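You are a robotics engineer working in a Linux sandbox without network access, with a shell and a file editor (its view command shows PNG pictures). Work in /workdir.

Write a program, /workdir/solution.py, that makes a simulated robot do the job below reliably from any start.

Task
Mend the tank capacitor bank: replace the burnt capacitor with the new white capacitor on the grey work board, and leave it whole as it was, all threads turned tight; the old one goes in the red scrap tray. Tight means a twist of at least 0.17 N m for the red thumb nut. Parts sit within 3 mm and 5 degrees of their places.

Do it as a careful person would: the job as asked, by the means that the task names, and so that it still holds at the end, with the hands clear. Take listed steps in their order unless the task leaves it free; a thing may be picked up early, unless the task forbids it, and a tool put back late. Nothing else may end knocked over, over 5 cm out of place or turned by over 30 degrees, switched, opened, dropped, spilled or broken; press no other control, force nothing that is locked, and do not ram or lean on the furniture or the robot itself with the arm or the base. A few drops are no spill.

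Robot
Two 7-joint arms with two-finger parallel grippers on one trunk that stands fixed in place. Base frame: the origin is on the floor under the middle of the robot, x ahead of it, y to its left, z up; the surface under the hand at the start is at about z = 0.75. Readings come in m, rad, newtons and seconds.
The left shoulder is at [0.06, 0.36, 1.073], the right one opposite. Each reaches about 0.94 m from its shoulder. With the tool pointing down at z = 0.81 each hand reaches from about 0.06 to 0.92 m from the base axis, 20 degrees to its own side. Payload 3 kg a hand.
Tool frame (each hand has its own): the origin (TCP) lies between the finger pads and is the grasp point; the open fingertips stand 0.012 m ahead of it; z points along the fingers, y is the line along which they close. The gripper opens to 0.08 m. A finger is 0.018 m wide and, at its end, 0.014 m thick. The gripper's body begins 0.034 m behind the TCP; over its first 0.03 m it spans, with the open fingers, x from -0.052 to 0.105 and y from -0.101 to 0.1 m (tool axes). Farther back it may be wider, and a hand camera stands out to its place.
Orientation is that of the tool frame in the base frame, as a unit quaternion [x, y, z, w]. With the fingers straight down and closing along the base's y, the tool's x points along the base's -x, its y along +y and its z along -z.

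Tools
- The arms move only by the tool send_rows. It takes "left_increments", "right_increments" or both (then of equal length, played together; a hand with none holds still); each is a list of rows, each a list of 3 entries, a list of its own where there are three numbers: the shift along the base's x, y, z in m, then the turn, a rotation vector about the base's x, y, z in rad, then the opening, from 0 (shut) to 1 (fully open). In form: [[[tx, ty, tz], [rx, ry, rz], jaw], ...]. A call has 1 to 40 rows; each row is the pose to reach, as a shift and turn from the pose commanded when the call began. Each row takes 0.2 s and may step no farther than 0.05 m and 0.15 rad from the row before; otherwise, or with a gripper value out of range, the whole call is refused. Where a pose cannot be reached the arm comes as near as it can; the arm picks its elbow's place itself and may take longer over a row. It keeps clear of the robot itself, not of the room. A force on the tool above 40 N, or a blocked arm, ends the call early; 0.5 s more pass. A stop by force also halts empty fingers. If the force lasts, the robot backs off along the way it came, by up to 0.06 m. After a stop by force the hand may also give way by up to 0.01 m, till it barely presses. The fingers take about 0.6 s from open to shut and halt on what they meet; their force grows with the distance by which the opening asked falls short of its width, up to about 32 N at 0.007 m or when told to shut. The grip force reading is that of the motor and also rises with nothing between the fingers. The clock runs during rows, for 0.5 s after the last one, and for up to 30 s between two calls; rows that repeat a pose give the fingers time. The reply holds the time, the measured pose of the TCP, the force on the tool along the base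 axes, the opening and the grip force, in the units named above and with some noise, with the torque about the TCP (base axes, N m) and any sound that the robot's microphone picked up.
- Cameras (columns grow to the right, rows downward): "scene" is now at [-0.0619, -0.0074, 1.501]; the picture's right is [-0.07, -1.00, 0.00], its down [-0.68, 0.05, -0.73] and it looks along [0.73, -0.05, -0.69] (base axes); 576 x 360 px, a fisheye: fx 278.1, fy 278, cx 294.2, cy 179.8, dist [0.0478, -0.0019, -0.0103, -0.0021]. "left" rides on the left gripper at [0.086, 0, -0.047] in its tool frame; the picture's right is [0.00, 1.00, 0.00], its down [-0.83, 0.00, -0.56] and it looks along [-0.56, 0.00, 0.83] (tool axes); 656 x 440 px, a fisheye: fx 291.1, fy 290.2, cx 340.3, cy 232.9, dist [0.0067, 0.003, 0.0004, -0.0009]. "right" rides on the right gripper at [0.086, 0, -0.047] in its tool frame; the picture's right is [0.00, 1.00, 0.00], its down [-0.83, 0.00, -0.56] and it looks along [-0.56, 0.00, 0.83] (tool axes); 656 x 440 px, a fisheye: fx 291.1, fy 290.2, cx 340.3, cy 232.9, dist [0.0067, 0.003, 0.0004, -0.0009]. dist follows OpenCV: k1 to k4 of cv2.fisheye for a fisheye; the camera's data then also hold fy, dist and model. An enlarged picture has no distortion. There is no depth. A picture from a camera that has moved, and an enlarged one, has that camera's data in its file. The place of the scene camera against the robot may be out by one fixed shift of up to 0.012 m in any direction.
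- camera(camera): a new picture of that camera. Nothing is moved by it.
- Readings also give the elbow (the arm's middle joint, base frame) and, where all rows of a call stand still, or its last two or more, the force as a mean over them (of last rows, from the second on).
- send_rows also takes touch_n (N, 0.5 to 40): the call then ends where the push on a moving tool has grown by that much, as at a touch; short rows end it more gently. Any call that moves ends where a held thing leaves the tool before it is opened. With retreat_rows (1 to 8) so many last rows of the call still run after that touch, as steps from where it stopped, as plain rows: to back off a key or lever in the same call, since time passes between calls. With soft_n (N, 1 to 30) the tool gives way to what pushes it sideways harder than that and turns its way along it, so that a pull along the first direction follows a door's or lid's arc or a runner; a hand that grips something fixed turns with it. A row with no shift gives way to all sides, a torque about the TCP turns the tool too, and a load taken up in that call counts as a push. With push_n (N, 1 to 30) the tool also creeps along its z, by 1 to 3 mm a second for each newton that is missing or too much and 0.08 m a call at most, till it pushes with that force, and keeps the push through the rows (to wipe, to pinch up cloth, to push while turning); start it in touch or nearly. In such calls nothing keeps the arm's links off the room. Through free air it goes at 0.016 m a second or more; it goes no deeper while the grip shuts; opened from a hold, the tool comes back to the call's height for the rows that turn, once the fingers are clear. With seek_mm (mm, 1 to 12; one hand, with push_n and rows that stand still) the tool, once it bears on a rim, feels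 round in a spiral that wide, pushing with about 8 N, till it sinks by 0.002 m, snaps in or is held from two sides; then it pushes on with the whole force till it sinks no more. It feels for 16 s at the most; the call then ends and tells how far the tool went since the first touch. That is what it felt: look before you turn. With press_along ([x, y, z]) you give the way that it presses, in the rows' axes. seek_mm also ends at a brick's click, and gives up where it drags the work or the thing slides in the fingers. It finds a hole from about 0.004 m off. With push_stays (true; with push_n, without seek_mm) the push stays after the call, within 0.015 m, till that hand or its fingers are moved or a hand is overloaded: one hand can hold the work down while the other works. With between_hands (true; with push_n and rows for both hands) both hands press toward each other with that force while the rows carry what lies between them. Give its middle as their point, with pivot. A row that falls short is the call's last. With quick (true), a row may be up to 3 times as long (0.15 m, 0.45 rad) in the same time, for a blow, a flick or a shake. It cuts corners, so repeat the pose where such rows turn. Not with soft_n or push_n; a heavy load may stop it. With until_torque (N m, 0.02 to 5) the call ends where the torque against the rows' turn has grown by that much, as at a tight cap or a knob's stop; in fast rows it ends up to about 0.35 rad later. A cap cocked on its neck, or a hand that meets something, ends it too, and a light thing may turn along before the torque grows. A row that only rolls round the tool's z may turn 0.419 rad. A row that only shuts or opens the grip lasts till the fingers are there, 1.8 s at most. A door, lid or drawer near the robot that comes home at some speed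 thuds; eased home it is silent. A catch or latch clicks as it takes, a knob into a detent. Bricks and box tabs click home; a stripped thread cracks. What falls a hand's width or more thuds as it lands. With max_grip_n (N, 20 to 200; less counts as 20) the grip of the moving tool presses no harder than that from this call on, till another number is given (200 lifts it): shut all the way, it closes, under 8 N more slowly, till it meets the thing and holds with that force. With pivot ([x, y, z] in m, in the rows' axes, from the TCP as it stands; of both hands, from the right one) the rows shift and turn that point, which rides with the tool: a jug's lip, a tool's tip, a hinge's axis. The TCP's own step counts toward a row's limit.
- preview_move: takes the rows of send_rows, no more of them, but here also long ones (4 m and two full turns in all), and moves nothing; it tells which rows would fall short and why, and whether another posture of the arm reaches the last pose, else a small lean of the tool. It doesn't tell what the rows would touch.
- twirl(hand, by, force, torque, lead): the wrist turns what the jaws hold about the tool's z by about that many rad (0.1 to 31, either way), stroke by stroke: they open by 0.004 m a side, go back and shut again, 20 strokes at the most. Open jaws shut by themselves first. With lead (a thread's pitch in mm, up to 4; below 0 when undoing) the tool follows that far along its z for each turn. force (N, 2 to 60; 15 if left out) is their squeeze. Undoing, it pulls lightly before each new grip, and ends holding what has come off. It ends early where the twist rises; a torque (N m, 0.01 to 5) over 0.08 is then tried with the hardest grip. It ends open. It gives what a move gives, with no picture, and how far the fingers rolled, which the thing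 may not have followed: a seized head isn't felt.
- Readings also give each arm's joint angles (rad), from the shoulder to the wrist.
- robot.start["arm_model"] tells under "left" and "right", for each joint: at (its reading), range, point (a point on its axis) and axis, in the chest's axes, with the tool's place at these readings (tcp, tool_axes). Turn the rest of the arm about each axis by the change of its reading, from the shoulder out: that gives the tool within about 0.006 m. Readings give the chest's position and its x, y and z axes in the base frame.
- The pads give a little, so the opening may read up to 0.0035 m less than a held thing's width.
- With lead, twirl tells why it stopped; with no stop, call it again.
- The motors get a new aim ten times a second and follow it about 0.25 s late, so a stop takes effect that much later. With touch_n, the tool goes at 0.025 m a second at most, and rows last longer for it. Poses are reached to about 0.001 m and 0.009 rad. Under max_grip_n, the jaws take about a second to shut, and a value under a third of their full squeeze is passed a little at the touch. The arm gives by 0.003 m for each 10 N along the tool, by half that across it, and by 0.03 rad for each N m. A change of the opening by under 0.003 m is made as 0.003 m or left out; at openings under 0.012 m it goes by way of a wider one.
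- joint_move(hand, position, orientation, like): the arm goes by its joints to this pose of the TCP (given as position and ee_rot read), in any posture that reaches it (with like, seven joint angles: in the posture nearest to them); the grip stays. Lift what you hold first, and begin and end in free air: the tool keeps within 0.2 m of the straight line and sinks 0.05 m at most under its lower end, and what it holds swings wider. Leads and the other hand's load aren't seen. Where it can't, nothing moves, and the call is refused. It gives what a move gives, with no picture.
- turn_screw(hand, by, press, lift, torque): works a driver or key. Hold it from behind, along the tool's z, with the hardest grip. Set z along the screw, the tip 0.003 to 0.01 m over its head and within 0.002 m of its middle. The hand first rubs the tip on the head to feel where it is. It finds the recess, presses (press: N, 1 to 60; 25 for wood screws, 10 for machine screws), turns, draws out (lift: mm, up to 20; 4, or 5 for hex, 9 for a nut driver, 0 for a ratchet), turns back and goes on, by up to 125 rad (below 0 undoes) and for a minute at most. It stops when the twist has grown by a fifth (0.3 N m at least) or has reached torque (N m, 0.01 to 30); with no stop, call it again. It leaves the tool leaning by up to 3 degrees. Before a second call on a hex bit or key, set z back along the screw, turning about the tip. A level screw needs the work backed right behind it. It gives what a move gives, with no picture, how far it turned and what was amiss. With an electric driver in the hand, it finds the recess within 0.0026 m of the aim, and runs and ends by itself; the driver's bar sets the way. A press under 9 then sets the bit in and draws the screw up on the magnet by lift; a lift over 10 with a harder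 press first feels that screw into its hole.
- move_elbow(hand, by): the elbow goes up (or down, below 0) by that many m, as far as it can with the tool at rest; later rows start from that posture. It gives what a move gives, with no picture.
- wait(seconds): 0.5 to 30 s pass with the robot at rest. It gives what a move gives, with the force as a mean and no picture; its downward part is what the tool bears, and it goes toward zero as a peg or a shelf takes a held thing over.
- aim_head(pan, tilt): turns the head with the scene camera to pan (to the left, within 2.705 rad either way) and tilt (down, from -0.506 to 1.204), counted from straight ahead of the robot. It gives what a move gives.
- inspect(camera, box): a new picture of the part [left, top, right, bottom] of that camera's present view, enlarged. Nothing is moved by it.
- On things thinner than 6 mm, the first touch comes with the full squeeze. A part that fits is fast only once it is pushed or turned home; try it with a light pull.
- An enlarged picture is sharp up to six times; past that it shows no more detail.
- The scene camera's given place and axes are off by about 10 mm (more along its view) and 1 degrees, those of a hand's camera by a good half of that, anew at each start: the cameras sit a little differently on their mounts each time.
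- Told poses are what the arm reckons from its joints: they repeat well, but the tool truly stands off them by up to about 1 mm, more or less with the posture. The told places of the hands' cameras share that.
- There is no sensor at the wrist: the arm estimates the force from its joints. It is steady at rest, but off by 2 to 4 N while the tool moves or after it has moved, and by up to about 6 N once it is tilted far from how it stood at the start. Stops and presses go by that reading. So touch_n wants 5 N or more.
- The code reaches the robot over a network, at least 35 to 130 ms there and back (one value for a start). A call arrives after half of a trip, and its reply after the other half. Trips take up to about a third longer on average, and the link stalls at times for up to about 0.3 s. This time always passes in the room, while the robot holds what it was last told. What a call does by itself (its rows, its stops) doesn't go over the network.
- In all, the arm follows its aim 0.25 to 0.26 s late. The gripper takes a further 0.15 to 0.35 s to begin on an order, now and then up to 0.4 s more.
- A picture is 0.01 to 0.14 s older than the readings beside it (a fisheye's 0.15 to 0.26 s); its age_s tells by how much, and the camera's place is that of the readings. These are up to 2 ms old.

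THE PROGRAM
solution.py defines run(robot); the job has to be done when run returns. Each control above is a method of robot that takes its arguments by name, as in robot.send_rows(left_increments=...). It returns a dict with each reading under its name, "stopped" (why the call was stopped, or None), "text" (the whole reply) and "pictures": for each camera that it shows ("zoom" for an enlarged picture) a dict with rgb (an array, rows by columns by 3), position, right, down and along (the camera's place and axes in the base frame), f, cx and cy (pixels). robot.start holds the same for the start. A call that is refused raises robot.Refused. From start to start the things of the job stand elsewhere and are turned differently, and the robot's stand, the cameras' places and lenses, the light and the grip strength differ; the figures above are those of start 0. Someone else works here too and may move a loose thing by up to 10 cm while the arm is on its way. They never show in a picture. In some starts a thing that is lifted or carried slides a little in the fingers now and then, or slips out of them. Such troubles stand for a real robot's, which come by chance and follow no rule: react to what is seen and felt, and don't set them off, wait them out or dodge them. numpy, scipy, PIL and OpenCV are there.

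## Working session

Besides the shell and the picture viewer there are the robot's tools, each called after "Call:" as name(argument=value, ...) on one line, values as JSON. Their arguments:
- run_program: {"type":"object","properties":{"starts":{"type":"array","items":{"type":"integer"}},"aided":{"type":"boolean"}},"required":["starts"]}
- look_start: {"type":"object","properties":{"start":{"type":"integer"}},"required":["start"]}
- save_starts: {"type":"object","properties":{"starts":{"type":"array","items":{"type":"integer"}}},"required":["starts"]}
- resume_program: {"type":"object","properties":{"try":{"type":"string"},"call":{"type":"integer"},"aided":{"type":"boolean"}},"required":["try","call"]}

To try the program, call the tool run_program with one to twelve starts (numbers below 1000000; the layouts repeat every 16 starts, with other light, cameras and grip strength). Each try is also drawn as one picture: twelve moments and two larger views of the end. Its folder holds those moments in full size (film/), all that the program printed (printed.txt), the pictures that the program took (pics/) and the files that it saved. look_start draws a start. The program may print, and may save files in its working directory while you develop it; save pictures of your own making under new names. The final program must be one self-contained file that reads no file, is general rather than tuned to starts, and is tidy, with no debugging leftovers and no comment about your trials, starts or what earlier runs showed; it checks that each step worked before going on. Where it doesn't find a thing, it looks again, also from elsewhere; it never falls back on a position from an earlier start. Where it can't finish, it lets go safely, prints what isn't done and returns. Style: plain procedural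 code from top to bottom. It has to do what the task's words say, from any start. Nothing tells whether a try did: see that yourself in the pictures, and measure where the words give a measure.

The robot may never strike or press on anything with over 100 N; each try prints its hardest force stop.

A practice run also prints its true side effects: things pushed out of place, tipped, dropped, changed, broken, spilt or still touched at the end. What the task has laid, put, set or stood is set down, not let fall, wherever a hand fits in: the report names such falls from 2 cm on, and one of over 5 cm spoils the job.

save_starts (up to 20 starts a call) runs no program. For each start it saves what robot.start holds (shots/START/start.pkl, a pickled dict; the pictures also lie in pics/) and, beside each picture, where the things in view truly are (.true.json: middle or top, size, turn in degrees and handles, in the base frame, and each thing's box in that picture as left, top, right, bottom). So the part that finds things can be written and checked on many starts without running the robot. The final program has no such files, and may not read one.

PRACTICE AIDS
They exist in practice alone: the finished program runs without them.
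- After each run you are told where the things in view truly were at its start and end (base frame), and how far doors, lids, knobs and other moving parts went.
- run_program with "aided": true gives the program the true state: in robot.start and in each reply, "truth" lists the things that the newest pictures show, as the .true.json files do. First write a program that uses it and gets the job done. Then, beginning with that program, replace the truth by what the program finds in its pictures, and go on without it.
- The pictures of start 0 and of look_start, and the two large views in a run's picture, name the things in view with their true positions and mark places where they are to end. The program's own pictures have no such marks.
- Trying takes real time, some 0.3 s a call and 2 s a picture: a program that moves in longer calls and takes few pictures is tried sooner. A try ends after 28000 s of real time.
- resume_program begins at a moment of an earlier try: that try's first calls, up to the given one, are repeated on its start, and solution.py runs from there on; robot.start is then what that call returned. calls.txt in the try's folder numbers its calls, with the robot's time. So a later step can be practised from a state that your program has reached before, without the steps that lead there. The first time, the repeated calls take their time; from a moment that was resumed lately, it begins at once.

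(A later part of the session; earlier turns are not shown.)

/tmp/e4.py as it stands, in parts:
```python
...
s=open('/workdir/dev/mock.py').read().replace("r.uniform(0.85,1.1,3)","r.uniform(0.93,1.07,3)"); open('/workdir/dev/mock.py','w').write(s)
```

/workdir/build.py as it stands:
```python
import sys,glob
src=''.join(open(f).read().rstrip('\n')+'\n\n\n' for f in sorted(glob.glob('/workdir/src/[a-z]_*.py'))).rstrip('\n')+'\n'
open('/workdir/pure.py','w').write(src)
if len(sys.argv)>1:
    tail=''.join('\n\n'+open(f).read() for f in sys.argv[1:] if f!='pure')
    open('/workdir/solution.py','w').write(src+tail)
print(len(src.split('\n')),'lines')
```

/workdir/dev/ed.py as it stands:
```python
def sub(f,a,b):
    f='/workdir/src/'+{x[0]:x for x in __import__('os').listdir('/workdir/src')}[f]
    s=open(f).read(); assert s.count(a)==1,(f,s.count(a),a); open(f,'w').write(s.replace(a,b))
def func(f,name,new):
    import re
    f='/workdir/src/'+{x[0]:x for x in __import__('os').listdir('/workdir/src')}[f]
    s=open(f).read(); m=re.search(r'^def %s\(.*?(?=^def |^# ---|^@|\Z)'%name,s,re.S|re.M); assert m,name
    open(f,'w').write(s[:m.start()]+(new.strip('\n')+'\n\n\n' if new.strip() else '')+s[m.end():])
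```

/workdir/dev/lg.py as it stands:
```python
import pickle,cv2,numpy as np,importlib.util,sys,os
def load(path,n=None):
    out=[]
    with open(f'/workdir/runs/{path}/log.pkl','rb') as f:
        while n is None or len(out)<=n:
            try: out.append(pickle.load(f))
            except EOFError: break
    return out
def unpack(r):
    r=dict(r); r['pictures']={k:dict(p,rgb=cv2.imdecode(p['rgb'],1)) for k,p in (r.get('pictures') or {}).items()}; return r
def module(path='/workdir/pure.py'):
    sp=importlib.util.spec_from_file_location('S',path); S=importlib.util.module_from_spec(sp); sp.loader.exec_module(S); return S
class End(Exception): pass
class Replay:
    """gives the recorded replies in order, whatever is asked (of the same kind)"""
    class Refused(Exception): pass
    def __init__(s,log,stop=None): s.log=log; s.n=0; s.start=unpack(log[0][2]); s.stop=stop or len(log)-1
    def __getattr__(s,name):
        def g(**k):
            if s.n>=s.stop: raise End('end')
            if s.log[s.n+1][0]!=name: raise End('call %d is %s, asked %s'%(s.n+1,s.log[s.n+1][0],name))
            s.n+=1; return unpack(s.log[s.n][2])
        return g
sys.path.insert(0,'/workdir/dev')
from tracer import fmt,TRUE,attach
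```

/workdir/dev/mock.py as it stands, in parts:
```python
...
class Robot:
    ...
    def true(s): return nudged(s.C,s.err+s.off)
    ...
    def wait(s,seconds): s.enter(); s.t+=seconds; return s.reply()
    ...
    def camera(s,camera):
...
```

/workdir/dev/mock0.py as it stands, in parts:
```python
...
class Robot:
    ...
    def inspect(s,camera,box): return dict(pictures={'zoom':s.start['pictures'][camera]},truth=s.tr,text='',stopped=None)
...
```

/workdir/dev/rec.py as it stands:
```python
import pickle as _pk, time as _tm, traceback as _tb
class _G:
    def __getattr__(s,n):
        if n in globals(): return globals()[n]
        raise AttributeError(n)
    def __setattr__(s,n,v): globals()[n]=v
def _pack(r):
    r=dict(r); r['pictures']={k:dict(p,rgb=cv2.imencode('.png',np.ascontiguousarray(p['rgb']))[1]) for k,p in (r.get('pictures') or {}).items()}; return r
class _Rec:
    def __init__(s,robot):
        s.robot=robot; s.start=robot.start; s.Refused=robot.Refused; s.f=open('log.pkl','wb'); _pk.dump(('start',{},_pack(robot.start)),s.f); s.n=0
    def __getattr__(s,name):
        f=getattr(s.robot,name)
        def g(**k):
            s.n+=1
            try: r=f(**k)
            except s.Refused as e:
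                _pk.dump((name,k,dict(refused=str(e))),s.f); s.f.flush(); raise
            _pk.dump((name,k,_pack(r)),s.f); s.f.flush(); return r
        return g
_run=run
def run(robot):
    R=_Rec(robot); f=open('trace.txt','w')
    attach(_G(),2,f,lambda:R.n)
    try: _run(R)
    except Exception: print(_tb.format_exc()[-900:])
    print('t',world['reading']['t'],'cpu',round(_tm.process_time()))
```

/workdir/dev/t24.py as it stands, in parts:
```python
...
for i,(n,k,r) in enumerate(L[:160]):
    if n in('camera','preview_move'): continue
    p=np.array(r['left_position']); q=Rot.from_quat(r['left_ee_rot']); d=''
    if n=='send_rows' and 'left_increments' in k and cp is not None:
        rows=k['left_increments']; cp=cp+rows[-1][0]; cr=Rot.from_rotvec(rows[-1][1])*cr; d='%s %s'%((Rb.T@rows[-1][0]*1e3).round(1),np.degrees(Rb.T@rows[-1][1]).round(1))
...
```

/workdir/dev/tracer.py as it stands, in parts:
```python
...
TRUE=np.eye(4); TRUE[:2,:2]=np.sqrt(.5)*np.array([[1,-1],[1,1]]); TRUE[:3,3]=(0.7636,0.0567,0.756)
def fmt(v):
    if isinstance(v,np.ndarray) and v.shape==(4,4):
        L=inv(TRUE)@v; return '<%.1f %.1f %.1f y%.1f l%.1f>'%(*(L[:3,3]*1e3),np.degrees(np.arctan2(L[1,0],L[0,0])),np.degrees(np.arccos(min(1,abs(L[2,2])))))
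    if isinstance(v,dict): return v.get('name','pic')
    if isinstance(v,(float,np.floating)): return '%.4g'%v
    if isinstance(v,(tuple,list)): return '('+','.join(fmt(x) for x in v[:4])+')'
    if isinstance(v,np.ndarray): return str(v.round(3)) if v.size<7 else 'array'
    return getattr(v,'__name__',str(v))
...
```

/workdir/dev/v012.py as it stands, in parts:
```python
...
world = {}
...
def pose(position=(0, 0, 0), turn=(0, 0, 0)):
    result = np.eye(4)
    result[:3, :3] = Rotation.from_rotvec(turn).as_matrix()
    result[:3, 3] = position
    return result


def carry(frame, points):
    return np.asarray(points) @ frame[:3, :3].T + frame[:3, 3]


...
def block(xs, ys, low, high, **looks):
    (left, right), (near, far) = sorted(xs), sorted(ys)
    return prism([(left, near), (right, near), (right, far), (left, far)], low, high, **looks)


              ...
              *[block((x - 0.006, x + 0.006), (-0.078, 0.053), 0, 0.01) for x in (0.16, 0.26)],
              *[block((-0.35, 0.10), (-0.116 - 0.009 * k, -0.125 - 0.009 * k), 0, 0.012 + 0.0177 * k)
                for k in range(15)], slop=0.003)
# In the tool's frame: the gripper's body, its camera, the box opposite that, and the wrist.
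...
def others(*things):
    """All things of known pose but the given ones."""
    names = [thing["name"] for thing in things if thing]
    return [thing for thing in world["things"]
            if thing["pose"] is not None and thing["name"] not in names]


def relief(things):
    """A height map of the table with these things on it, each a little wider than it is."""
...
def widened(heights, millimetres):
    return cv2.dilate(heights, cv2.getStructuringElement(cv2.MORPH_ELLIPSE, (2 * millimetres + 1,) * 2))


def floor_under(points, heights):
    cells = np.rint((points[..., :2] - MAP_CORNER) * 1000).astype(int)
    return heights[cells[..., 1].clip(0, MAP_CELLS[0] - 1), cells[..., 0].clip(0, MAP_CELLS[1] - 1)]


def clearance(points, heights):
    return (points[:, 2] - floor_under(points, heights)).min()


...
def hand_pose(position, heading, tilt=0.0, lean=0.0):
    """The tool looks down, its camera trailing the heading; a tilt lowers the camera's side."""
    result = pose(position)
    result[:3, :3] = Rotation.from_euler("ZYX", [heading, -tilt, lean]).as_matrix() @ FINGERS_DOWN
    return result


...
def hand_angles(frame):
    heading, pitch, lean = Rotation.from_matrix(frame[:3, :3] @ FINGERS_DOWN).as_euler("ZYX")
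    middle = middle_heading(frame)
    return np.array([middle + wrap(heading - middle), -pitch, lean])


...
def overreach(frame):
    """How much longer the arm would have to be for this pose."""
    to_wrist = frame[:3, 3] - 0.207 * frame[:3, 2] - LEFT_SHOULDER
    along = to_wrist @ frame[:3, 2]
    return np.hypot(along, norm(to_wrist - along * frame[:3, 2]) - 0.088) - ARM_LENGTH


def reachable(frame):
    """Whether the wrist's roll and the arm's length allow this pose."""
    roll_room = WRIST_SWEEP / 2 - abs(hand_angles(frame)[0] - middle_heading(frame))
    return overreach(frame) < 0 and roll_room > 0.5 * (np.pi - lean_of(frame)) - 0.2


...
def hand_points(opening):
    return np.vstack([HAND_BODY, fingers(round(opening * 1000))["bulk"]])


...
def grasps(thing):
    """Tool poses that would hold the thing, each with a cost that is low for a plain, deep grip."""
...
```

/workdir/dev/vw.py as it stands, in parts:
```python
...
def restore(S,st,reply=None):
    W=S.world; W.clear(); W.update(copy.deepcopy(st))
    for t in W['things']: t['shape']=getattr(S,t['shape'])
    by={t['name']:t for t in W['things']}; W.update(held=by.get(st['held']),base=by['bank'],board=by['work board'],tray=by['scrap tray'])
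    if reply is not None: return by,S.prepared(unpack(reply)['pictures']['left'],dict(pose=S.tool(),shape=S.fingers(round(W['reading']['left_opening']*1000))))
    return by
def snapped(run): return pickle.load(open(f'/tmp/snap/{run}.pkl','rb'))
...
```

```bash
cd /workdir/dev && tail -12 ../runs/013_start17/trace.txt; tail -8 ../runs/013_start33/trace.txt; python3 - <<'E'
from lg import *
for run in ('013_start17','013_start33'):
    L=load(run); print(run,len(L))
    for i,(n,k,r) in enumerate(L):
        if n=='preview_move': print(i,len(k['left_increments']),np.round(k['left_increments'][-1][0],3),np.round(k['left_increments'][-1][1],2),r.get('text',r)[:420].replace('\n',' | '))
E
```

```text
 263.4 118    aim plan_release bus bar parked 0.014 = <0.6 120.0 14.8 y90.4 l0.1> 
 266.3 120    sink 0.7708 0.008 = -0.0005117 F[1.3, -0.1, -0.1]
 268.5 123 > transfer burnt capacitor tray
 272.4 125    track_bank = True <1.2 -1.4 0.2 y-0.7 l0.0> 0.9372
 272.4 125    aim plan_grasp burnt capacitor tray 0.05 = <-16.8 -1.2 56.2 y30.0 l0.0> 
 278.3 129    lift burnt capacitor = None grip [ 0.2  0.  42. ]
 282.8 131    track_load = None grip [ 0.2 -0.  41.8]
 284.3 133    track_load = None grip [ 0.2 -0.  40.8]
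 284.3 133    aim plan_release burnt capacitor tray 0.014 = <-254.2 32.4 45.0 y90.0 l0.3> 
 287.0 135    sink 0.801 0.008 = 0.001135 F[-0.6, -0.2, -0.5]
 289.5 138 > transfer new capacitor (-0.018,0.014)
 289.5 138 > withdraw
 259.2 123    aim plan_grasp burnt capacitor tray 0.05 = <-17.1 -0.7 55.6 y30.0 l0.0> 
 265.2 127    lift burnt capacitor = None grip [-0.3 -0.  41.6]
 269.6 129    track_load = None grip [-0.3  0.  39.9]
 271.0 131    track_load = None grip [-0.3  0.  41.5]
 271.0 131    aim plan_release burnt capacitor tray 0.014 = <-254.1 33.6 45.1 y90.0 l0.0> 
 273.6 133    sink 0.8011 0.008 = 0.0002245 F[1.5, -0.9, 0.7]
 275.8 136 > transfer new capacitor (-0.018,0.014)
 275.8 136 > withdraw
013_start17 142
013_start33 140
```

```bash
cd /workdir/dev && python3 - <<'E'
from vw import *
S=module()
inv=np.linalg.inv
for run in ('013_start17','013_start33'):
    sn=snapped(run); kind,i,st,x=sn[-1]; by=restore(S,st)
    new=by['new capacitor']; print(run,i,fmt(new['pose']),'base',fmt(S.world['base']['pose']),'board',fmt(S.world['board']['pose']),S.world['table'])
    print([ (t['name'],t['place'],fmt(t['pose'])) for t in S.world['things']])
    bare=S.relief(S.others(new)); kind=new['shape']
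    rows=[]
    for cost,g in S.grasps(new):
        c=min(S.clearance(S.carry(g,S.hand_points(kind['width']+S.FINGER_ROOM)),bare),S.clearance(S.carry(g,S.hand_points(kind['width'])),bare))
        a=S.hand_angles(g)
        rows.append((c,S.overreach(g),S.reachable(g),np.degrees(a[0]),a[1],(inv(g)@new['pose'])[2,3]))
    rows.sort(key=lambda r:-min(r[0],-r[1]+0.004))
    for r in rows[:14]: print('  clear %.1f over %.1f'%(r[0]*1e3,r[1]*1e3),r[2],'head %.0f tilt %.2f grip %.1f'%(r[3],r[4],r[5]*1e3))
E
```

```text
013_start17 138 <17.0 -79.2 0.2 y-61.0 l0.0> base <1.2 -1.4 0.2 y-0.7 l0.0> board <0.6 -0.1 0.2 y0.0 l0.0> 0.7501999999970826
[('work board', 'fixed', '<0.6 -0.1 0.2 y0.0 l0.0>'), ('bank', 'fixed', '<1.2 -1.4 0.2 y-0.7 l0.0>'), ('capacitor 1', (-0.054, 0.014), '<-52.8 -0.7 14.2 y-0.7 l0.0>'), ('burnt capacitor', 'parked', '<-254.5 32.3 5.3 y59.1 l0.1>'), ('capacitor 3', (0.018, 0.014), '<19.2 -1.6 14.2 y-0.7 l0.0>'), ('capacitor 4', (0.054, 0.014), '<55.2 -2.1 14.2 y-0.7 l0.0>'), ('bus bar', 'parked', '<1.4 120.0 -6.3 y0.3 l0.0>'), ('sleeve 1', 'parked', '<1.2 76.1 0.6 y-4.4 l0.0>'), ('sleeve 2', 'parked', '<-46.4 76.2 0.8 y6.4 l0.0>'), ('guard', 'parked', '<2.3 158.6 -5.8 y-0.2 l0.0>'), ('nut 1', 'parked', '<112.4 76.0 0.3 y173.7 l0.0>'), ('nut 2', 'parked', '<175.2 76.8 0.9 y-141.2 l0.0>'), ('scrap tray', 'loose', '<-254.2 32.8 0.2 y-90.1 l0.0>'), ('new capacitor', 'loose', '<17.0 -79.2 0.2 y-61.0 l0.0>')]
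  clear 7.3 over 0.2 False head 105 tilt -0.38 grip 47.2
  clear 4.9 over 1.0 False head 105 tilt -0.38 grip 44.6
  clear 0.4 over 2.0 False head 105 tilt -0.38 grip 41.9
  clear -1.0 over 3.1 False head -45 tilt 0.22 grip 48.9
  clear -1.0 over 0.6 False head -30 tilt 0.22 grip 48.9
  clear -1.8 over -12.7 False head -240 tilt -0.38 grip 47.2
  clear -1.8 over -21.2 True head -225 tilt -0.38 grip 47.2
  clear -1.9 over 2.8 False head 105 tilt -0.38 grip 39.4
  clear -3.6 over 4.0 False head -45 tilt 0.22 grip 46.3
  clear -3.6 over 1.4 False head -30 tilt 0.22 grip 46.3
  clear 8.2 over 7.9 False head 105 tilt -0.30 grip 48.1
  clear -4.2 over -11.6 False head -240 tilt -0.38 grip 44.6
  clear -4.2 over -19.9 True head -225 tilt -0.38 grip 44.6
  clear -3.6 over 8.5 False head -60 tilt 0.22 grip 48.9
013_start33 136 <16.6 -78.5 -0.4 y-57.1 l0.0> base <0.9 -0.8 -0.4 y-0.2 l0.0> board <0.9 0.5 -0.4 y-0.0 l0.0> 0.749600000002154
[('work board', 'fixed', '<0.9 0.5 -0.4 y-0.0 l0.0>'), ('bank', 'fixed', '<0.9 -0.8 -0.4 y-0.2 l0.0>'), ('capacitor 1', (-0.054, 0.014), '<-53.1 -0.6 13.6 y-0.2 l0.0>'), ('burnt capacitor', 'parked', '<-254.2 33.6 3.8 y60.1 l0.1>'), ('capacitor 3', (0.018, 0.014), '<18.9 -0.8 13.6 y-0.2 l0.0>'), ('capacitor 4', (0.054, 0.014), '<54.9 -1.0 13.6 y-0.2 l0.0>'), ('bus bar', 'parked', '<1.2 120.7 -6.3 y-0.5 l0.0>'), ('sleeve 1', 'parked', '<1.1 77.0 0.3 y24.7 l0.0>'), ('sleeve 2', 'parked', '<-46.9 77.3 0.1 y-5.8 l0.0>'), ('guard', 'parked', '<2.2 157.5 -6.0 y-0.0 l0.0>'), ('nut 1', 'parked', '<111.7 78.5 0.1 y172.8 l0.0>'), ('nut 2', 'parked', '<176.7 76.9 -0.7 y-129.5 l0.0>'), ('scrap tray', 'loose', '<-254.1 33.3 -0.4 y-90.1 l0.0>'), ('new capacitor', 'loose', '<16.6 -78.5 -0.4 y-57.1 l0.0>')]
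  clear 7.3 over -0.5 False head 105 tilt -0.38 grip 47.2
  clear 4.9 over 0.3 False head 105 tilt -0.38 grip 44.6
  clear 0.4 over 1.2 False head 105 tilt -0.38 grip 41.9
  clear -1.0 over 2.4 False head -45 tilt 0.22 grip 48.9
  clear -1.0 over -0.2 True head -30 tilt 0.22 grip 48.9
  clear -1.8 over -13.4 False head -240 tilt -0.38 grip 47.2
  clear -1.8 over -21.9 True head -225 tilt -0.38 grip 47.2
  clear -1.9 over 2.1 False head 105 tilt -0.38 grip 39.4
  clear 8.2 over 7.2 False head 105 tilt -0.30 grip 48.1
  clear -3.6 over 0.7 False head -30 tilt 0.22 grip 46.3
  clear -3.6 over 7.8 False head -60 tilt 0.22 grip 48.9
  clear 5.7 over 7.9 False head 105 tilt -0.30 grip 45.5
  clear -4.2 over -12.3 False head -240 tilt -0.38 grip 44.6
  clear -4.2 over -20.6 True head -225 tilt -0.38 grip 44.6
```

Call:
look_start(start=1)

```text
t: 0.0
left_position: [0.6043, 0.3484, 1.0229]
left_ee_rot: [0.0, 1.0, 0.0, 0.0]
left_wrist_force: [0.1, 0.1, 0.0]
left_wrist_torque: [-0.02, 0.01, -0.01]
left_opening: 0.08
left_finger_force: 0.0
left_joint angles: [0.017, 0.042, 0.003, 2.147, 0.0, 0.953, 0.021]
left_elbow: [0.156, 0.358, 1.3851]
right_position: [0.5026, -0.1792, 1.0515]
right_ee_rot: [0.0, 1.0, 0.0, 0.0]
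right_wrist_force: [-0.1, 0.1, -0.1]
right_wrist_torque: [-0.01, -0.01, 0.0]
right_opening: 0.08
right_finger_force: 0.1
right_joint angles: [0.291, -0.185, 0.093, 2.332, 0.021, 0.995, 0.372]
right_elbow: [0.079, -0.346, 1.3988]
chest position: [-0.0001, -0.0001, 1.0729]
chest axes: [[1.0, 0.0, 0.0], [0.0, 1.0, 0.0], [0.0, 0.0, 1.0]]
head pan, tilt: [0.344, 0.48]
pictures: runs/014_start1/pics/000_scene.png, runs/014_start1/pics/000_right.png, runs/014_start1/pics/000_left.png
```

View /workdir/runs/014_start1/pics/000_left.png

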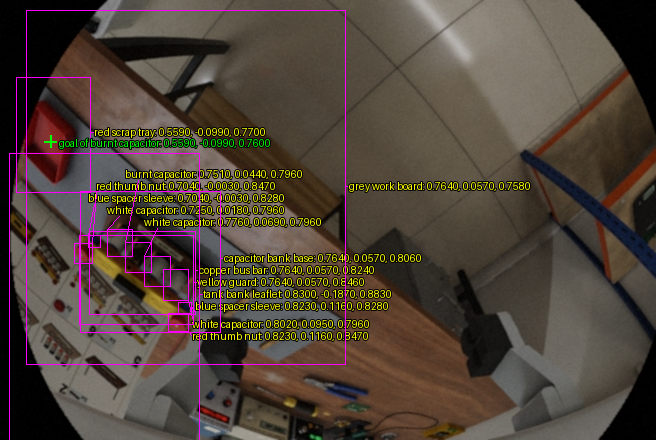

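```bash
cd /workdir/dev && ls ../runs/013_start17/ ../runs/013_start17/pics | head -30; python3 - <<'E'
from vw import *
S=module()
sn=[s for s in snapped('013_start17') if s[0]=='pic']
ims=[]
for k in (1,2,4,len(sn)-4):
    kind,i,st,x=sn[k]; ims.append(unpack(x)['pictures']['left']['rgb'][...,::-1])
cv2.imwrite('/tmp/l1.png',np.vstack([np.hstack(ims[:2]),np.hstack(ims[2:])]))
E
```

```text
../runs/013_start17/:
calls.txt
film
film.png
log.pkl
pics
printed.txt
solution.py
trace.txt

../runs/013_start17/pics:
000_left.json
000_left.png
000_right.json
000_right.png
000_scene.json
000_scene.png
003_left.json
003_left.png
006_left.json
006_left.png
008_left.json
008_left.png
011_left.json
011_left.png
013_left.json
013_left.png
021_left.json
021_left.png
049_left.json
```

View /tmp/l1.png

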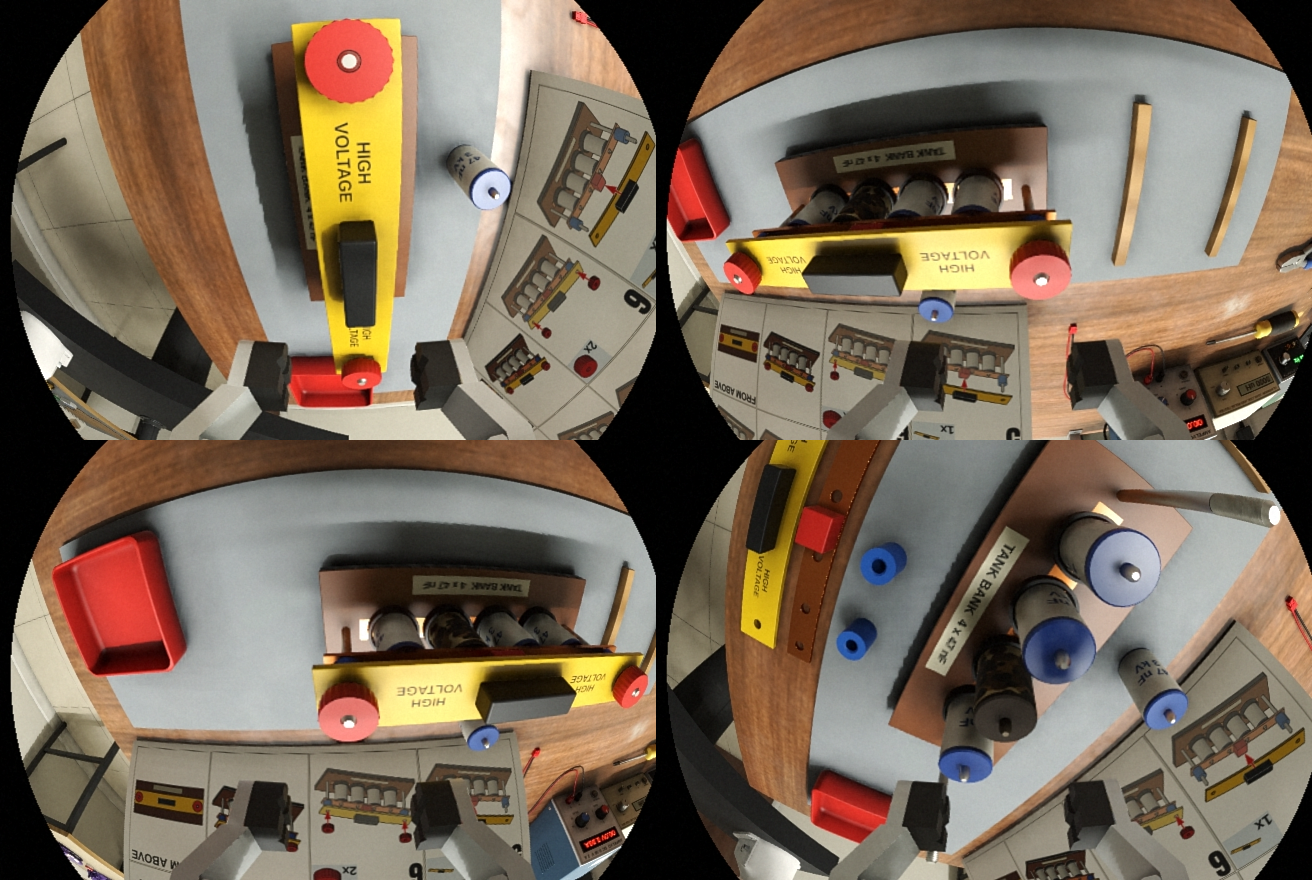

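```bash
cd /workdir/dev && cat > t30.py <<'E'
from vw import *
from itertools import product
S=module()
inv=np.linalg.inv
run='013_start17'
sn=snapped(run); kind,i,st,x=sn[-1]; by=restore(S,st)
new=by['new capacitor']
bare=S.relief(S.others(new)); kind=new['shape']
anchor=S.carry(new['pose'],(0,0,kind['top']-0.009))
P=np.vstack([S.hand_points(kind['width']+S.FINGER_ROOM),S.hand_points(kind['width'])])
B=inv(S.world['base']['pose'])
for back in (0.0075,0.0128):
  rows=[]
  for h,t in product(np.radians(np.arange(-250,110,5)),np.arange(-12,13)*0.04):
    g=S.hand_pose((0,0,0),h,t); g[:3,3]=anchor-back*g[:3,2]
    if not S.reachable(g): continue
    Q=S.carry(g,P); c=Q[:,2]-S.floor_under(Q,bare); k=c.argmin()
    c2=(Q[:,2]-S.floor_under(Q,S.widened(bare,2))).min() if c[k]>-0.003 else -1
    rows.append((c[k],c2,S.overreach(g),np.degrees(h),t,P[k],S.carry(B,Q[k])))
  rows.sort(key=lambda r:-r[0]); print('back',back)
  for r in rows[:22]: print('  clear %.1f (%.1f) over %.1f head %.0f tilt %.2f'%(r[0]*1e3,r[1]*1e3,r[2]*1e3,r[3],r[4]),(r[5]*1e3).round(),(r[6]*1e3).round())
E
python3 t30.py
```

```text
back 0.0075
  clear -5.4 (-1000.0) over -16.0 head -225 tilt -0.36 [-55.  -9. -32.] [ 25. -12.  55.]
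  clear -5.4 (-1000.0) over -17.7 head -220 tilt -0.36 [-55. -14. -32.] [ 24. -11.  55.]
  clear -6.2 (-1000.0) over -18.9 head -215 tilt -0.36 [108.  21. -32.] [  12. -167.  112.]
  clear -7.7 (-1000.0) over -0.5 head -35 tilt 0.24 [ 68.  16. -32.] [18. -1. 59.]
  clear -7.7 (-1000.0) over -1.1 head -30 tilt 0.24 [ 68.  21. -32.] [17.  0. 59.]
  clear -8.0 (-1000.0) over -21.2 head -225 tilt -0.40 [-55.  -9. -32.] [ 25. -11.  52.]
  clear -8.0 (-1000.0) over -23.0 head -220 tilt -0.40 [-55. -14. -32.] [ 24. -10.  52.]
  clear -8.0 (-1000.0) over -24.4 head -215 tilt -0.40 [-55. -20. -32.] [24. -9. 52.]
  clear -9.7 (-1000.0) over -10.4 head -225 tilt -0.32 [108. -21. -32.] [  39. -167.  108.]
  clear -9.7 (-1000.0) over -12.0 head -220 tilt -0.32 [108.   0. -32.] [  26. -167.  108.]
  clear -9.7 (-1000.0) over -13.1 head -215 tilt -0.32 [108.  10. -32.] [  23. -168.  108.]
  clear -9.7 (-1000.0) over -13.8 head -210 tilt -0.32 [108.  16. -32.] [  26. -169.  108.]
  clear -10.7 (-1000.0) over -26.1 head -225 tilt -0.44 [-55.  -9. -32.] [ 25. -11.  49.]
  clear -10.7 (-1000.0) over -28.0 head -220 tilt -0.44 [-55. -14. -32.] [ 24. -10.  49.]
  clear -10.7 (-1000.0) over -29.4 head -215 tilt -0.44 [-55. -20. -32.] [24. -8. 49.]
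  clear -10.7 (-1000.0) over -0.6 head -55 tilt 0.28 [ 68. -10. -32.] [19. -1. 56.]
  clear -10.7 (-1000.0) over -2.8 head -50 tilt 0.28 [ 68.  -5. -32.] [17. -2. 56.]
  clear -10.7 (-1000.0) over -4.5 head -45 tilt 0.28 [ 68.   0. -32.] [16. -2. 56.]
  clear -10.7 (-1000.0) over -5.9 head -40 tilt 0.28 [ 68.  10. -32.] [20. -1. 56.]
  clear -10.7 (-1000.0) over -7.0 head -35 tilt 0.28 [ 68.  16. -32.] [18. -0. 56.]
  clear -10.7 (-1000.0) over -7.6 head -30 tilt 0.28 [ 68.  21. -32.] [16.  1. 56.]
  clear -13.4 (-1000.0) over -30.6 head -225 tilt -0.48 [-55.  -9. -32.] [ 25. -11.  47.]
back 0.0128
  clear 2.2 (-4.7) over -12.6 head -225 tilt -0.32 [-55.  -9. -32.] [ 25. -11.  62.]
  clear -0.4 (-0.4) over -18.4 head -225 tilt -0.36 [-55.  -9. -32.] [ 25. -10.  60.]
  clear -0.4 (-0.4) over -20.2 head -220 tilt -0.36 [-55. -14. -32.] [24. -9. 60.]
  clear -0.4 (-0.4) over -21.5 head -215 tilt -0.36 [-55. -20. -32.] [24. -8. 60.]
  clear -2.6 (-3.9) over -0.2 head -45 tilt 0.24 [ 68.   0. -32.] [16. -1. 64.]
  clear -2.6 (-3.9) over -1.4 head -40 tilt 0.24 [ 68.   5. -32.] [14. -1. 64.]
  clear -2.6 (-2.6) over -2.4 head -35 tilt 0.24 [ 68.  16. -32.] [18.  0. 64.]
  clear -2.6 (-2.6) over -2.9 head -30 tilt 0.24 [ 68.  21. -32.] [16.  2. 64.]
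  clear -3.2 (-1000.0) over -23.9 head -225 tilt -0.40 [-55.  -9. -32.] [25. -9. 57.]
  clear -3.2 (-1000.0) over -25.8 head -220 tilt -0.40 [-55. -20. -32.] [30. -8. 57.]
  clear -3.2 (-1000.0) over -27.1 head -215 tilt -0.40 [-55. -20. -32.] [24. -7. 57.]
  clear -4.7 (-1000.0) over -14.3 head -220 tilt -0.32 [108.  21. -32.] [   5. -168.  113.]
  clear -4.7 (-1000.0) over -15.4 head -215 tilt -0.32 [108.  16. -32.] [  18. -167.  113.]
  clear -5.6 (-1000.0) over -4.7 head -50 tilt 0.28 [ 68.  -5. -32.] [17. -0. 61.]
  clear -5.6 (-1000.0) over -6.5 head -45 tilt 0.28 [ 68.   0. -32.] [16. -0. 61.]
  clear -5.6 (-1000.0) over -8.0 head -40 tilt 0.28 [ 68.  10. -32.] [20.  0. 61.]
  clear -5.6 (-1000.0) over -9.1 head -35 tilt 0.28 [ 68.  16. -32.] [18.  1. 61.]
  clear -5.6 (-1000.0) over -9.7 head -30 tilt 0.28 [ 68.  21. -32.] [16.  3. 61.]
  clear -5.9 (-1000.0) over -29.0 head -225 tilt -0.44 [-55.  -9. -32.] [24. -9. 54.]
  clear -5.9 (-1000.0) over -31.0 head -220 tilt -0.44 [-55. -20. -32.] [30. -7. 54.]
  clear -7.1 (-1000.0) over -16.2 head -210 tilt -0.32 [-33. -86. -56.] [85. -3. 92.]
  clear -7.1 (-1000.0) over -16.2 head -30 tilt 0.32 [ 33.  86. -56.] [85. -3. 92.]
```

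```bash
cd /workdir && python3 - <<'E'
exec(open('/workdir/dev/ed.py').read())
sub('a','''              *[block((-0.35, 0.10), (-0.116 - 0.009 * k, -0.125 - 0.009 * k), 0, 0.012 + 0.0177 * k)
                for k in range(15)], slop=0.003)''','''              *[block((-0.35, 0.10), (-0.116 - y, -0.1205 - y), 0, 0.003 + 1.97 * y)
                for y in np.arange(30) * 0.0045], slop=0.003)''')
E
python3 build.py dev/tracer.py dev/rec.py; cd dev; cat > t31.py <<'E'
from vw import *
from itertools import product
import time
S=module()
inv=np.linalg.inv
run='013_start17'
sn=snapped(run); kind,i,st,x=sn[-1]; by=restore(S,st)
new=by['new capacitor']
bare=S.relief(S.others(new)); kind=new['shape']; w2=S.widened(bare,2)
P=np.vstack([S.hand_points(kind['width']+S.FINGER_ROOM),S.hand_points(kind['width'])])
HT=list(product(np.radians(np.arange(-240,110,15)),np.arange(-12,13)*0.04))
G=[S.hand_pose((0,0,0),h,t) for h,t in HT]
for back in (0.0128,0.0155):
 print('back',back)
 for v in (0.06,0.07,0.08,0.088):
  o=[]
  for u in np.arange(-0.16,0.15,0.02):
    anchor=S.carry(TRUE,(u,-v,kind['top']-0.009)); best=(-9,None)
    for ht,g in zip(HT,G):
        g=g.copy(); g[:3,3]=anchor-back*g[:3,2]
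        if S.overreach(g)>0: continue
        c=S.clearance(S.carry(g,P),bare)
        if c>best[0] and S.reachable(g): best=(c,ht)
    o.append('%5.1f'%(best[0]*1e3))
  print(v,*o)
E
python3 t31.py; python3 t30.py | sed -n 24,34p
```

```text
1315 lines
back 0.0128
0.06  37.6  37.6  37.6  27.7  22.2  14.3  19.1  16.5   7.6   6.0   3.9   1.5 -26.2 -24.9 -24.0  -6.7
0.07  37.6  37.6  37.6  36.9  20.5  13.7  13.2  13.2   5.5   5.5   2.1  -2.3 -12.5 -16.7 -34.8 -9000.0
0.08  37.6  37.2  37.2  36.5  15.3   5.5   9.3  16.3   5.6   2.0   2.0  -0.6  -3.4   9.3 -9000.0 -9000.0
0.088  36.9  36.9  36.9  35.8  17.7   7.4  10.7  19.5   7.4   7.4  10.7   1.9   9.3 -9000.0 -9000.0 -9000.0
back 0.0155
0.06  40.3  40.3  40.3  30.4  24.9  20.4  21.8  19.2  10.9   8.8   6.5   4.2 -22.1 -26.8 -23.8  -4.3
0.07  40.3  40.3  40.3  39.6  23.1  16.4  15.9  15.9   7.1   8.4   2.9   0.3  -9.9 -14.3 -37.5 -9000.0
0.08  40.3  39.9  39.9  39.2  17.9   8.2  12.9  17.8   8.1   4.6   4.6   4.6  -0.9   8.3 -9000.0 -9000.0
0.088  39.6  39.6  39.6  38.4  18.6   9.9   9.9  25.3   9.9   9.9  11.1   9.6  11.7 -9000.0 -9000.0 -9000.0
back 0.0128
  clear 2.2 (2.2) over -12.6 head -225 tilt -0.32 [-55.  -9. -32.] [ 25. -11.  62.]
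  clear 2.2 (2.2) over -14.3 head -220 tilt -0.32 [-55. -14. -32.] [ 24. -10.  62.]
  clear 2.2 (2.2) over -15.4 head -215 tilt -0.32 [-55. -20. -32.] [24. -9. 62.]
  clear 0.5 (-8.3) over -4.7 head -230 tilt -0.28 [108. -21. -32.] [  31. -170.  110.]
  clear 0.5 (0.5) over -6.5 head -225 tilt -0.28 [108. -21. -32.] [  39. -169.  110.]
  clear 0.5 (-8.3) over -8.0 head -220 tilt -0.28 [108. -16. -32.] [  42. -167.  110.]
  clear 0.5 (-8.3) over -9.1 head -215 tilt -0.28 [108.   0. -32.] [  34. -167.  110.]
  clear 0.3 (-8.3) over -9.7 head -210 tilt -0.28 [-33. -86. -62.] [86. -4. 99.]
  clear -0.4 (-0.4) over -18.4 head -225 tilt -0.36 [-55.  -9. -32.] [ 25. -10.  60.]
  clear -0.4 (-0.4) over -20.2 head -220 tilt -0.36 [-55. -14. -32.] [24. -9. 60.]
```

```bash
cd /workdir && ls runs | head -30; ls runs/00[1-7]*/pics | grep -i zoom | head -20; ls runs/013_start17/film; ls dev /workdir
```

```text
002_start3
003_start3
004_start2
004_start3
005_start0
005_start1
005_start12
005_start14
005_start4
005_start5
005_start7
005_start9
006_start13
006_start2
006_start3
006_start5
006_start6
006_start7
006_start8
006_start9
007_start13
007_start2
007_start3
007_start5
007_start6
007_start7
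007_start8
007_start9
008_start0
008_start1
004_zoom.json
004_zoom.png
005_zoom.json
005_zoom.png
007_zoom.json
007_zoom.png
011_zoom.json
011_zoom.png
012_zoom.json
012_zoom.png
013_zoom.json
013_zoom.png
014_zoom.json
014_zoom.png
018_zoom.json
018_zoom.png
019_zoom.json
019_zoom.png
006_zoom.json
006_zoom.png
00_0s.png
01_23s.png
02_50s.png
03_68s.png
04_94s.png
05_115s.png
06_141s.png
07_168s.png
08_198s.png
09_220s.png
10_260s.png
11_297s.png
/workdir:
__pycache__
build.py
dev
m.png
m1.png
m2.png
pics
pure.py
runs
shots
solution.py
src
start0
summ.py

dev:
an.py
cal.pkl
calls.py
e1.py
e2.py
e3.py
e4.py
e5.py
e6.py
e7.py
e8.py
e9.py
ed.py
lg.py
lg2.py
lg3.py
lib.py
many.sh
mock.py
mock0.py
mont.py
ortho.py
rec.py
show.py
snap.py
t1.py
t10.py
t2.py
t20.py
t21.py
t22.py
t23.py
t24.py
t3.py
t30.py
t31.py
t4.py
t5.py
t6.py
t7.py
t8.py
t9.py
t_cal.py
t_over.py
t_shape.py
tracer.py
tv.py
tv_cal.py
v0.py
v012.py
v013.py
vw.py
```

```bash
cd /workdir && cp solution.py /tmp/sol_keep.py && cat > solution.py <<'E'
import numpy as np,pickle
from scipy.spatial.transform import Rotation as R
def run(robot):
    out=[]
    r=robot.aim_head(pan=0.4,tilt=0.55)
    eye=np.array(robot.camera(camera='scene')['pictures']['scene']['position'])
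    for name,p in (('side',np.array([0.36,0.12,1.22])),('back',np.array([0.36,0.12,1.22])),('front',np.array([0.36,0.12,1.22]))):
        d=(p-eye); d/=np.linalg.norm(d)
        z=np.array([0,0,-1.0]); z-=d*(z@d); z/=np.linalg.norm(z)
        if name=='side': y=d; x=np.cross(y,z)
        elif name=='back': x=d; y=np.cross(z,x)
        else: x=-d; y=np.cross(z,x)
        M=np.array([x,y,z]).T; P=p+0.035*z
        try: r=robot.joint_move(hand='left',position=P.tolist(),orientation=R.from_matrix(M).as_quat().tolist())
        except robot.Refused as e: print(name,e); continue
        r=robot.wait(seconds=1)
        c=robot.camera(camera='scene')['pictures']['scene']
        q=(p-c['position'])@np.array([c['right'],c['down'],c['along']]).T
        u,v=c['cx']+c['f']*q[0]/q[2],c['cy']+c['f']*q[1]/q[2]
        zz=robot.inspect(camera='scene',box=[int(u-85),int(v-60),int(u+85),int(v+50)])['pictures']['zoom']
        out.append((name,r['left_position'],r['left_ee_rot'],zz))
    pickle.dump(out,open('hand.pkl','wb'))
E
```

```text
(no output)
```

Call:
run_program(starts=[1], aided=true)

```text
start 1: the program ran to its end; ended at 15 s after 14 calls; force stops 0; side effects: none; picture: runs/015_start1/film.png
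truly, at the start (base frame, m): white capacitor middle [0.802, 0.095, 0.796], turned -135.0 degrees; white capacitor middle [0.776, 0.069, 0.796], turned -135.0 degrees; white capacitor middle [0.83, 0.013, 0.782], turned -85.0 degrees; white capacitor middle [0.725, 0.018, 0.796], turned -135.0 degrees; copper bus bar middle [0.764, 0.057, 0.824], turned -135.0 degrees; blue spacer sleeve middle [0.823, 0.116, 0.828], turned -135.0 degrees; blue spacer sleeve middle [0.704, -0.003, 0.828], turned -135.0 degrees; yellow guard middle [0.764, 0.057, 0.846], turned -135.0 degrees; red thumb nut middle [0.823, 0.116, 0.847], turned -135.0 degrees; red thumb nut middle [0.704, -0.003, 0.847], turned -135.0 degrees; burnt capacitor middle [0.751, 0.044, 0.796], turned -135.0 degrees; red scrap tray top [0.559, -0.099, 0.76], turned -135.0 degrees; red scrap tray middle [0.559, -0.099, 0.77], turned -135.0 degrees; tank bank leaflet middle [0.83, -0.187, 0.883], turned -136.0 degrees; capacitor bank base middle [0.764, 0.057, 0.806], turned -135.0 degrees; grey work board middle [0.764, 0.057, 0.758], turned -135.0 degrees
truly, at the end (base frame, m): white capacitor middle [0.802, 0.095, 0.796], turned -135.0 degrees; white capacitor middle [0.776, 0.069, 0.796], turned -135.0 degrees; white capacitor middle [0.83, 0.013, 0.782], turned -85.0 degrees; white capacitor middle [0.725, 0.018, 0.796], turned -135.0 degrees; copper bus bar middle [0.764, 0.057, 0.824], turned -135.0 degrees; blue spacer sleeve middle [0.823, 0.116, 0.828], turned -135.0 degrees; blue spacer sleeve middle [0.704, -0.003, 0.828], turned -135.0 degrees; yellow guard middle [0.764, 0.057, 0.846], turned -135.0 degrees; red thumb nut middle [0.823, 0.116, 0.847], turned -135.0 degrees; red thumb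 nut middle [0.704, -0.003, 0.847], turned -135.0 degrees; burnt capacitor middle [0.751, 0.044, 0.796], turned -135.0 degrees; red scrap tray top [0.559, -0.099, 0.76], turned -135.0 degrees; red scrap tray middle [0.559, -0.099, 0.77], turned -135.0 degrees; tank bank leaflet middle [0.83, -0.187, 0.883], turned -136.0 degrees
```

```bash
cd /workdir/dev && python3 - <<'E'
import json,glob
for n in range(16):
    for c in ('scene','left','right'):
        t=[t for t in json.load(open(f'/workdir/shots/{n}/pics/000_{c}.true.json'))['things'] if 'leaflet' in t['name']]
        if t: print(n,{k:v for k,v in t[0].items() if k not in('name','box')}); break
from lg import *
from scipy.spatial.transform import Rotation as R
S=module(); ims=[]
for name,p,q,z in pickle.load(open('/workdir/runs/015_start1/hand.pkl','rb')):
    T=S.pose(p,R.from_quat(q).as_rotvec()); im=z['rgb'][...,::-1].copy(); print(name,im.shape,z['f'])
    A=np.array([z['right'],z['down'],z['along']]).T
    def pr(P): c=(S.carry(T,P)-z['position'])@A; return np.c_[z['cx']+z['f']*c[:,0]/c[:,2],z['cy']+z['f']*c[:,1]/c[:,2]]
    for lo,hi in (((-0.033,-0.104,-0.10),(0.033,0.104,-0.034)),((0.033,-0.021,-0.10),(0.108,0.021,-0.032)),((-0.055,-0.02,-0.10),(-0.033,0.02,-0.032)),((-0.009,0.04,-0.01),(0.009,0.0545,0.012)),((-0.009,-0.0545,-0.01),(0.009,-0.04,0.012))):
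        from itertools import product
        C=np.array(list(product(*zip(lo,hi)))); px=np.rint(pr(C)).astype(int)
        for a in range(8):
            for b in (1,2,4):
                if a&b==0: cv2.line(im,tuple(px[a]),tuple(px[a|b]),(0,255,0),1)
    ims.append(im)
cv2.imwrite('/tmp/hand.png',np.vstack(ims[:2]))
E
```

```text
0 {'centre': [0.827, -0.184, 0.883], 'size': [0.42, 0.193, 0.265], 'yaw': -135.0, 'tilt': 0, 'foot_top_z': [0.75, 1.015]}
1 {'centre': [0.83, -0.187, 0.883], 'size': [0.42, 0.193, 0.265], 'yaw': -136.0, 'tilt': 0, 'foot_top_z': [0.75, 1.015]}
2 {'centre': [0.827, -0.183, 0.883], 'size': [0.42, 0.193, 0.265], 'yaw': -135.0, 'tilt': 0, 'foot_top_z': [0.75, 1.015]}
3 {'centre': [0.827, -0.183, 0.883], 'size': [0.42, 0.193, 0.265], 'yaw': -135.0, 'tilt': 0, 'foot_top_z': [0.75, 1.015]}
4 {'centre': [0.827, -0.183, 0.883], 'size': [0.42, 0.193, 0.265], 'yaw': -135.0, 'tilt': 0, 'foot_top_z': [0.75, 1.015]}
5 {'centre': [0.82, -0.196, 0.883], 'size': [0.42, 0.193, 0.265], 'yaw': -136.0, 'tilt': 0, 'foot_top_z': [0.75, 1.015]}
6 {'centre': [0.841, -0.166, 0.883], 'size': [0.42, 0.193, 0.265], 'yaw': -135.0, 'tilt': 0, 'foot_top_z': [0.75, 1.015]}
7 {'centre': [0.816, -0.204, 0.883], 'size': [0.42, 0.193, 0.265], 'yaw': -135.0, 'tilt': 0, 'foot_top_z': [0.75, 1.015]}
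8 {'centre': [0.827, -0.184, 0.883], 'size': [0.42, 0.193, 0.265], 'yaw': -135.0, 'tilt': 0, 'foot_top_z': [0.75, 1.015]}
9 {'centre': [0.827, -0.184, 0.883], 'size': [0.42, 0.193, 0.265], 'yaw': -135.0, 'tilt': 0, 'foot_top_z': [0.75, 1.015]}
10 {'centre': [0.821, -0.193, 0.883], 'size': [0.42, 0.193, 0.265], 'yaw': -136.0, 'tilt': 0, 'foot_top_z': [0.75, 1.015]}
11 {'centre': [0.817, -0.196, 0.883], 'size': [0.42, 0.193, 0.265], 'yaw': -137.0, 'tilt': 0, 'foot_top_z': [0.75, 1.015]}
12 {'centre': [0.827, -0.183, 0.883], 'size': [0.42, 0.193, 0.265], 'yaw': -135.0, 'tilt': 0, 'foot_top_z': [0.75, 1.015]}
13 {'centre': [0.827, -0.184, 0.883], 'size': [0.42, 0.193, 0.265], 'yaw': -135.0, 'tilt': 0, 'foot_top_z': [0.75, 1.015]}
14 {'centre': [0.827, -0.183, 0.883], 'size': [0.42, 0.193, 0.265], 'yaw': -135.0, 'tilt': 0, 'foot_top_z': [0.75, 1.015]}
15 {'centre': [0.827, -0.183, 0.883], 'size': [0.42, 0.193, 0.265], 'yaw': -135.0, 'tilt': 0, 'foot_top_z': [0.75, 1.015]}
side (576, 576, 3) 871.5
back (576, 576, 3) 871.5
front (576, 576, 3) 871.5
```

View /tmp/hand.png

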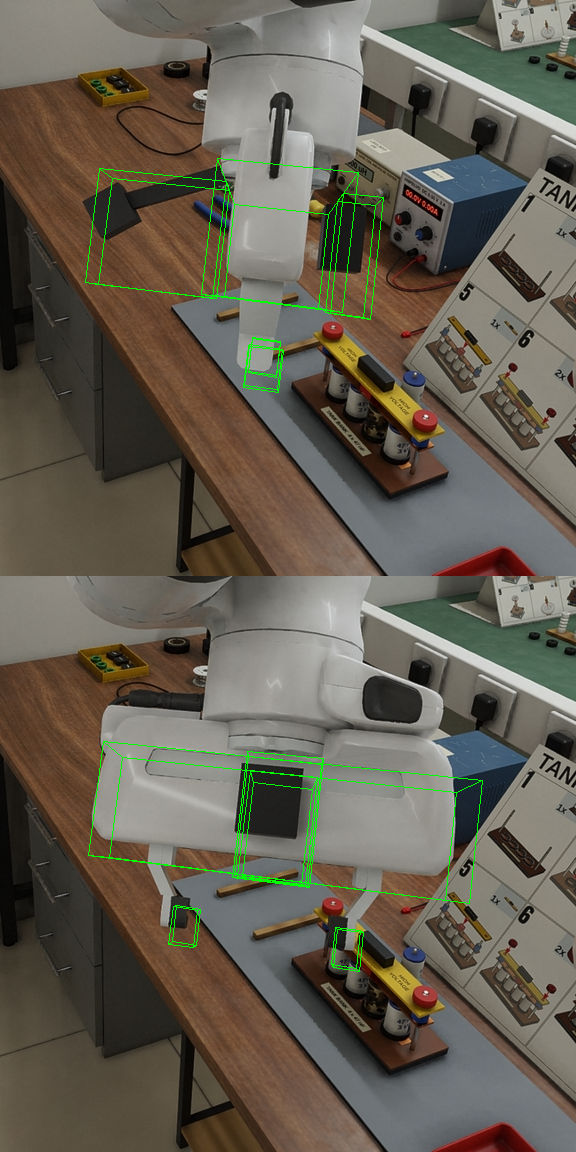

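```bash
cd /workdir/dev && python3 - <<'E'
from lg import *
from scipy.spatial.transform import Rotation as R
S=module(); ims=[]
for (name,p,q,z),sh in zip(pickle.load(open('/workdir/runs/015_start1/hand.pkl','rb')),[(-8,-19)]*3):
    T=S.pose(p,R.from_quat(q).as_rotvec()); im=z['rgb'][...,::-1].copy()
    A=np.array([z['right'],z['down'],z['along']]).T
    def pr(P): c=(S.carry(T,P)-z['position'])@A; return np.dstack([z['cx']+sh[0]+z['f']*c[...,0]/c[...,2],z['cy']+sh[1]+z['f']*c[...,1]/c[...,2]]).astype(np.float32)
    k=4
    a,b=np.meshgrid(np.arange(-130*k,130*k)/k/1000,np.arange(-170*k,30*k)/k/1000)
    P=np.dstack([a,0*a,b]) if name=='side' else np.dstack([0*a+(-0.0 if name=='back' else 0.0),a,b])
    o=cv2.remap(im,pr(P),None,cv2.INTER_CUBIC); o=np.clip(o*1.3,0,255).astype(np.uint8)
    for x in range(-130,130,10):
        cv2.line(o,((x+130)*k,0),((x+130)*k,2000),(0,255,0) if x%50 else (0,0,255),1); 
        if x%20==0: cv2.putText(o,str(x),((x+130)*k+2,12),0,0.4,(255,255,0))
    for y in range(-170,30,10):
        cv2.line(o,(0,(y+170)*k),(2000,(y+170)*k),(0,255,0) if y%50 else (0,0,255),1); cv2.putText(o,str(y),(2,(y+170)*k-2),0,0.4,(255,255,0))
    cv2.imwrite(f'/tmp/hand_{name}.png',o); print(name,(S.carry(np.linalg.inv(T),z['position'])*1e3).round())
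E
```

```text
side [   1. -524.  -36.]
back [-523.    1.  -35.]
front [523.  -1. -34.]
```

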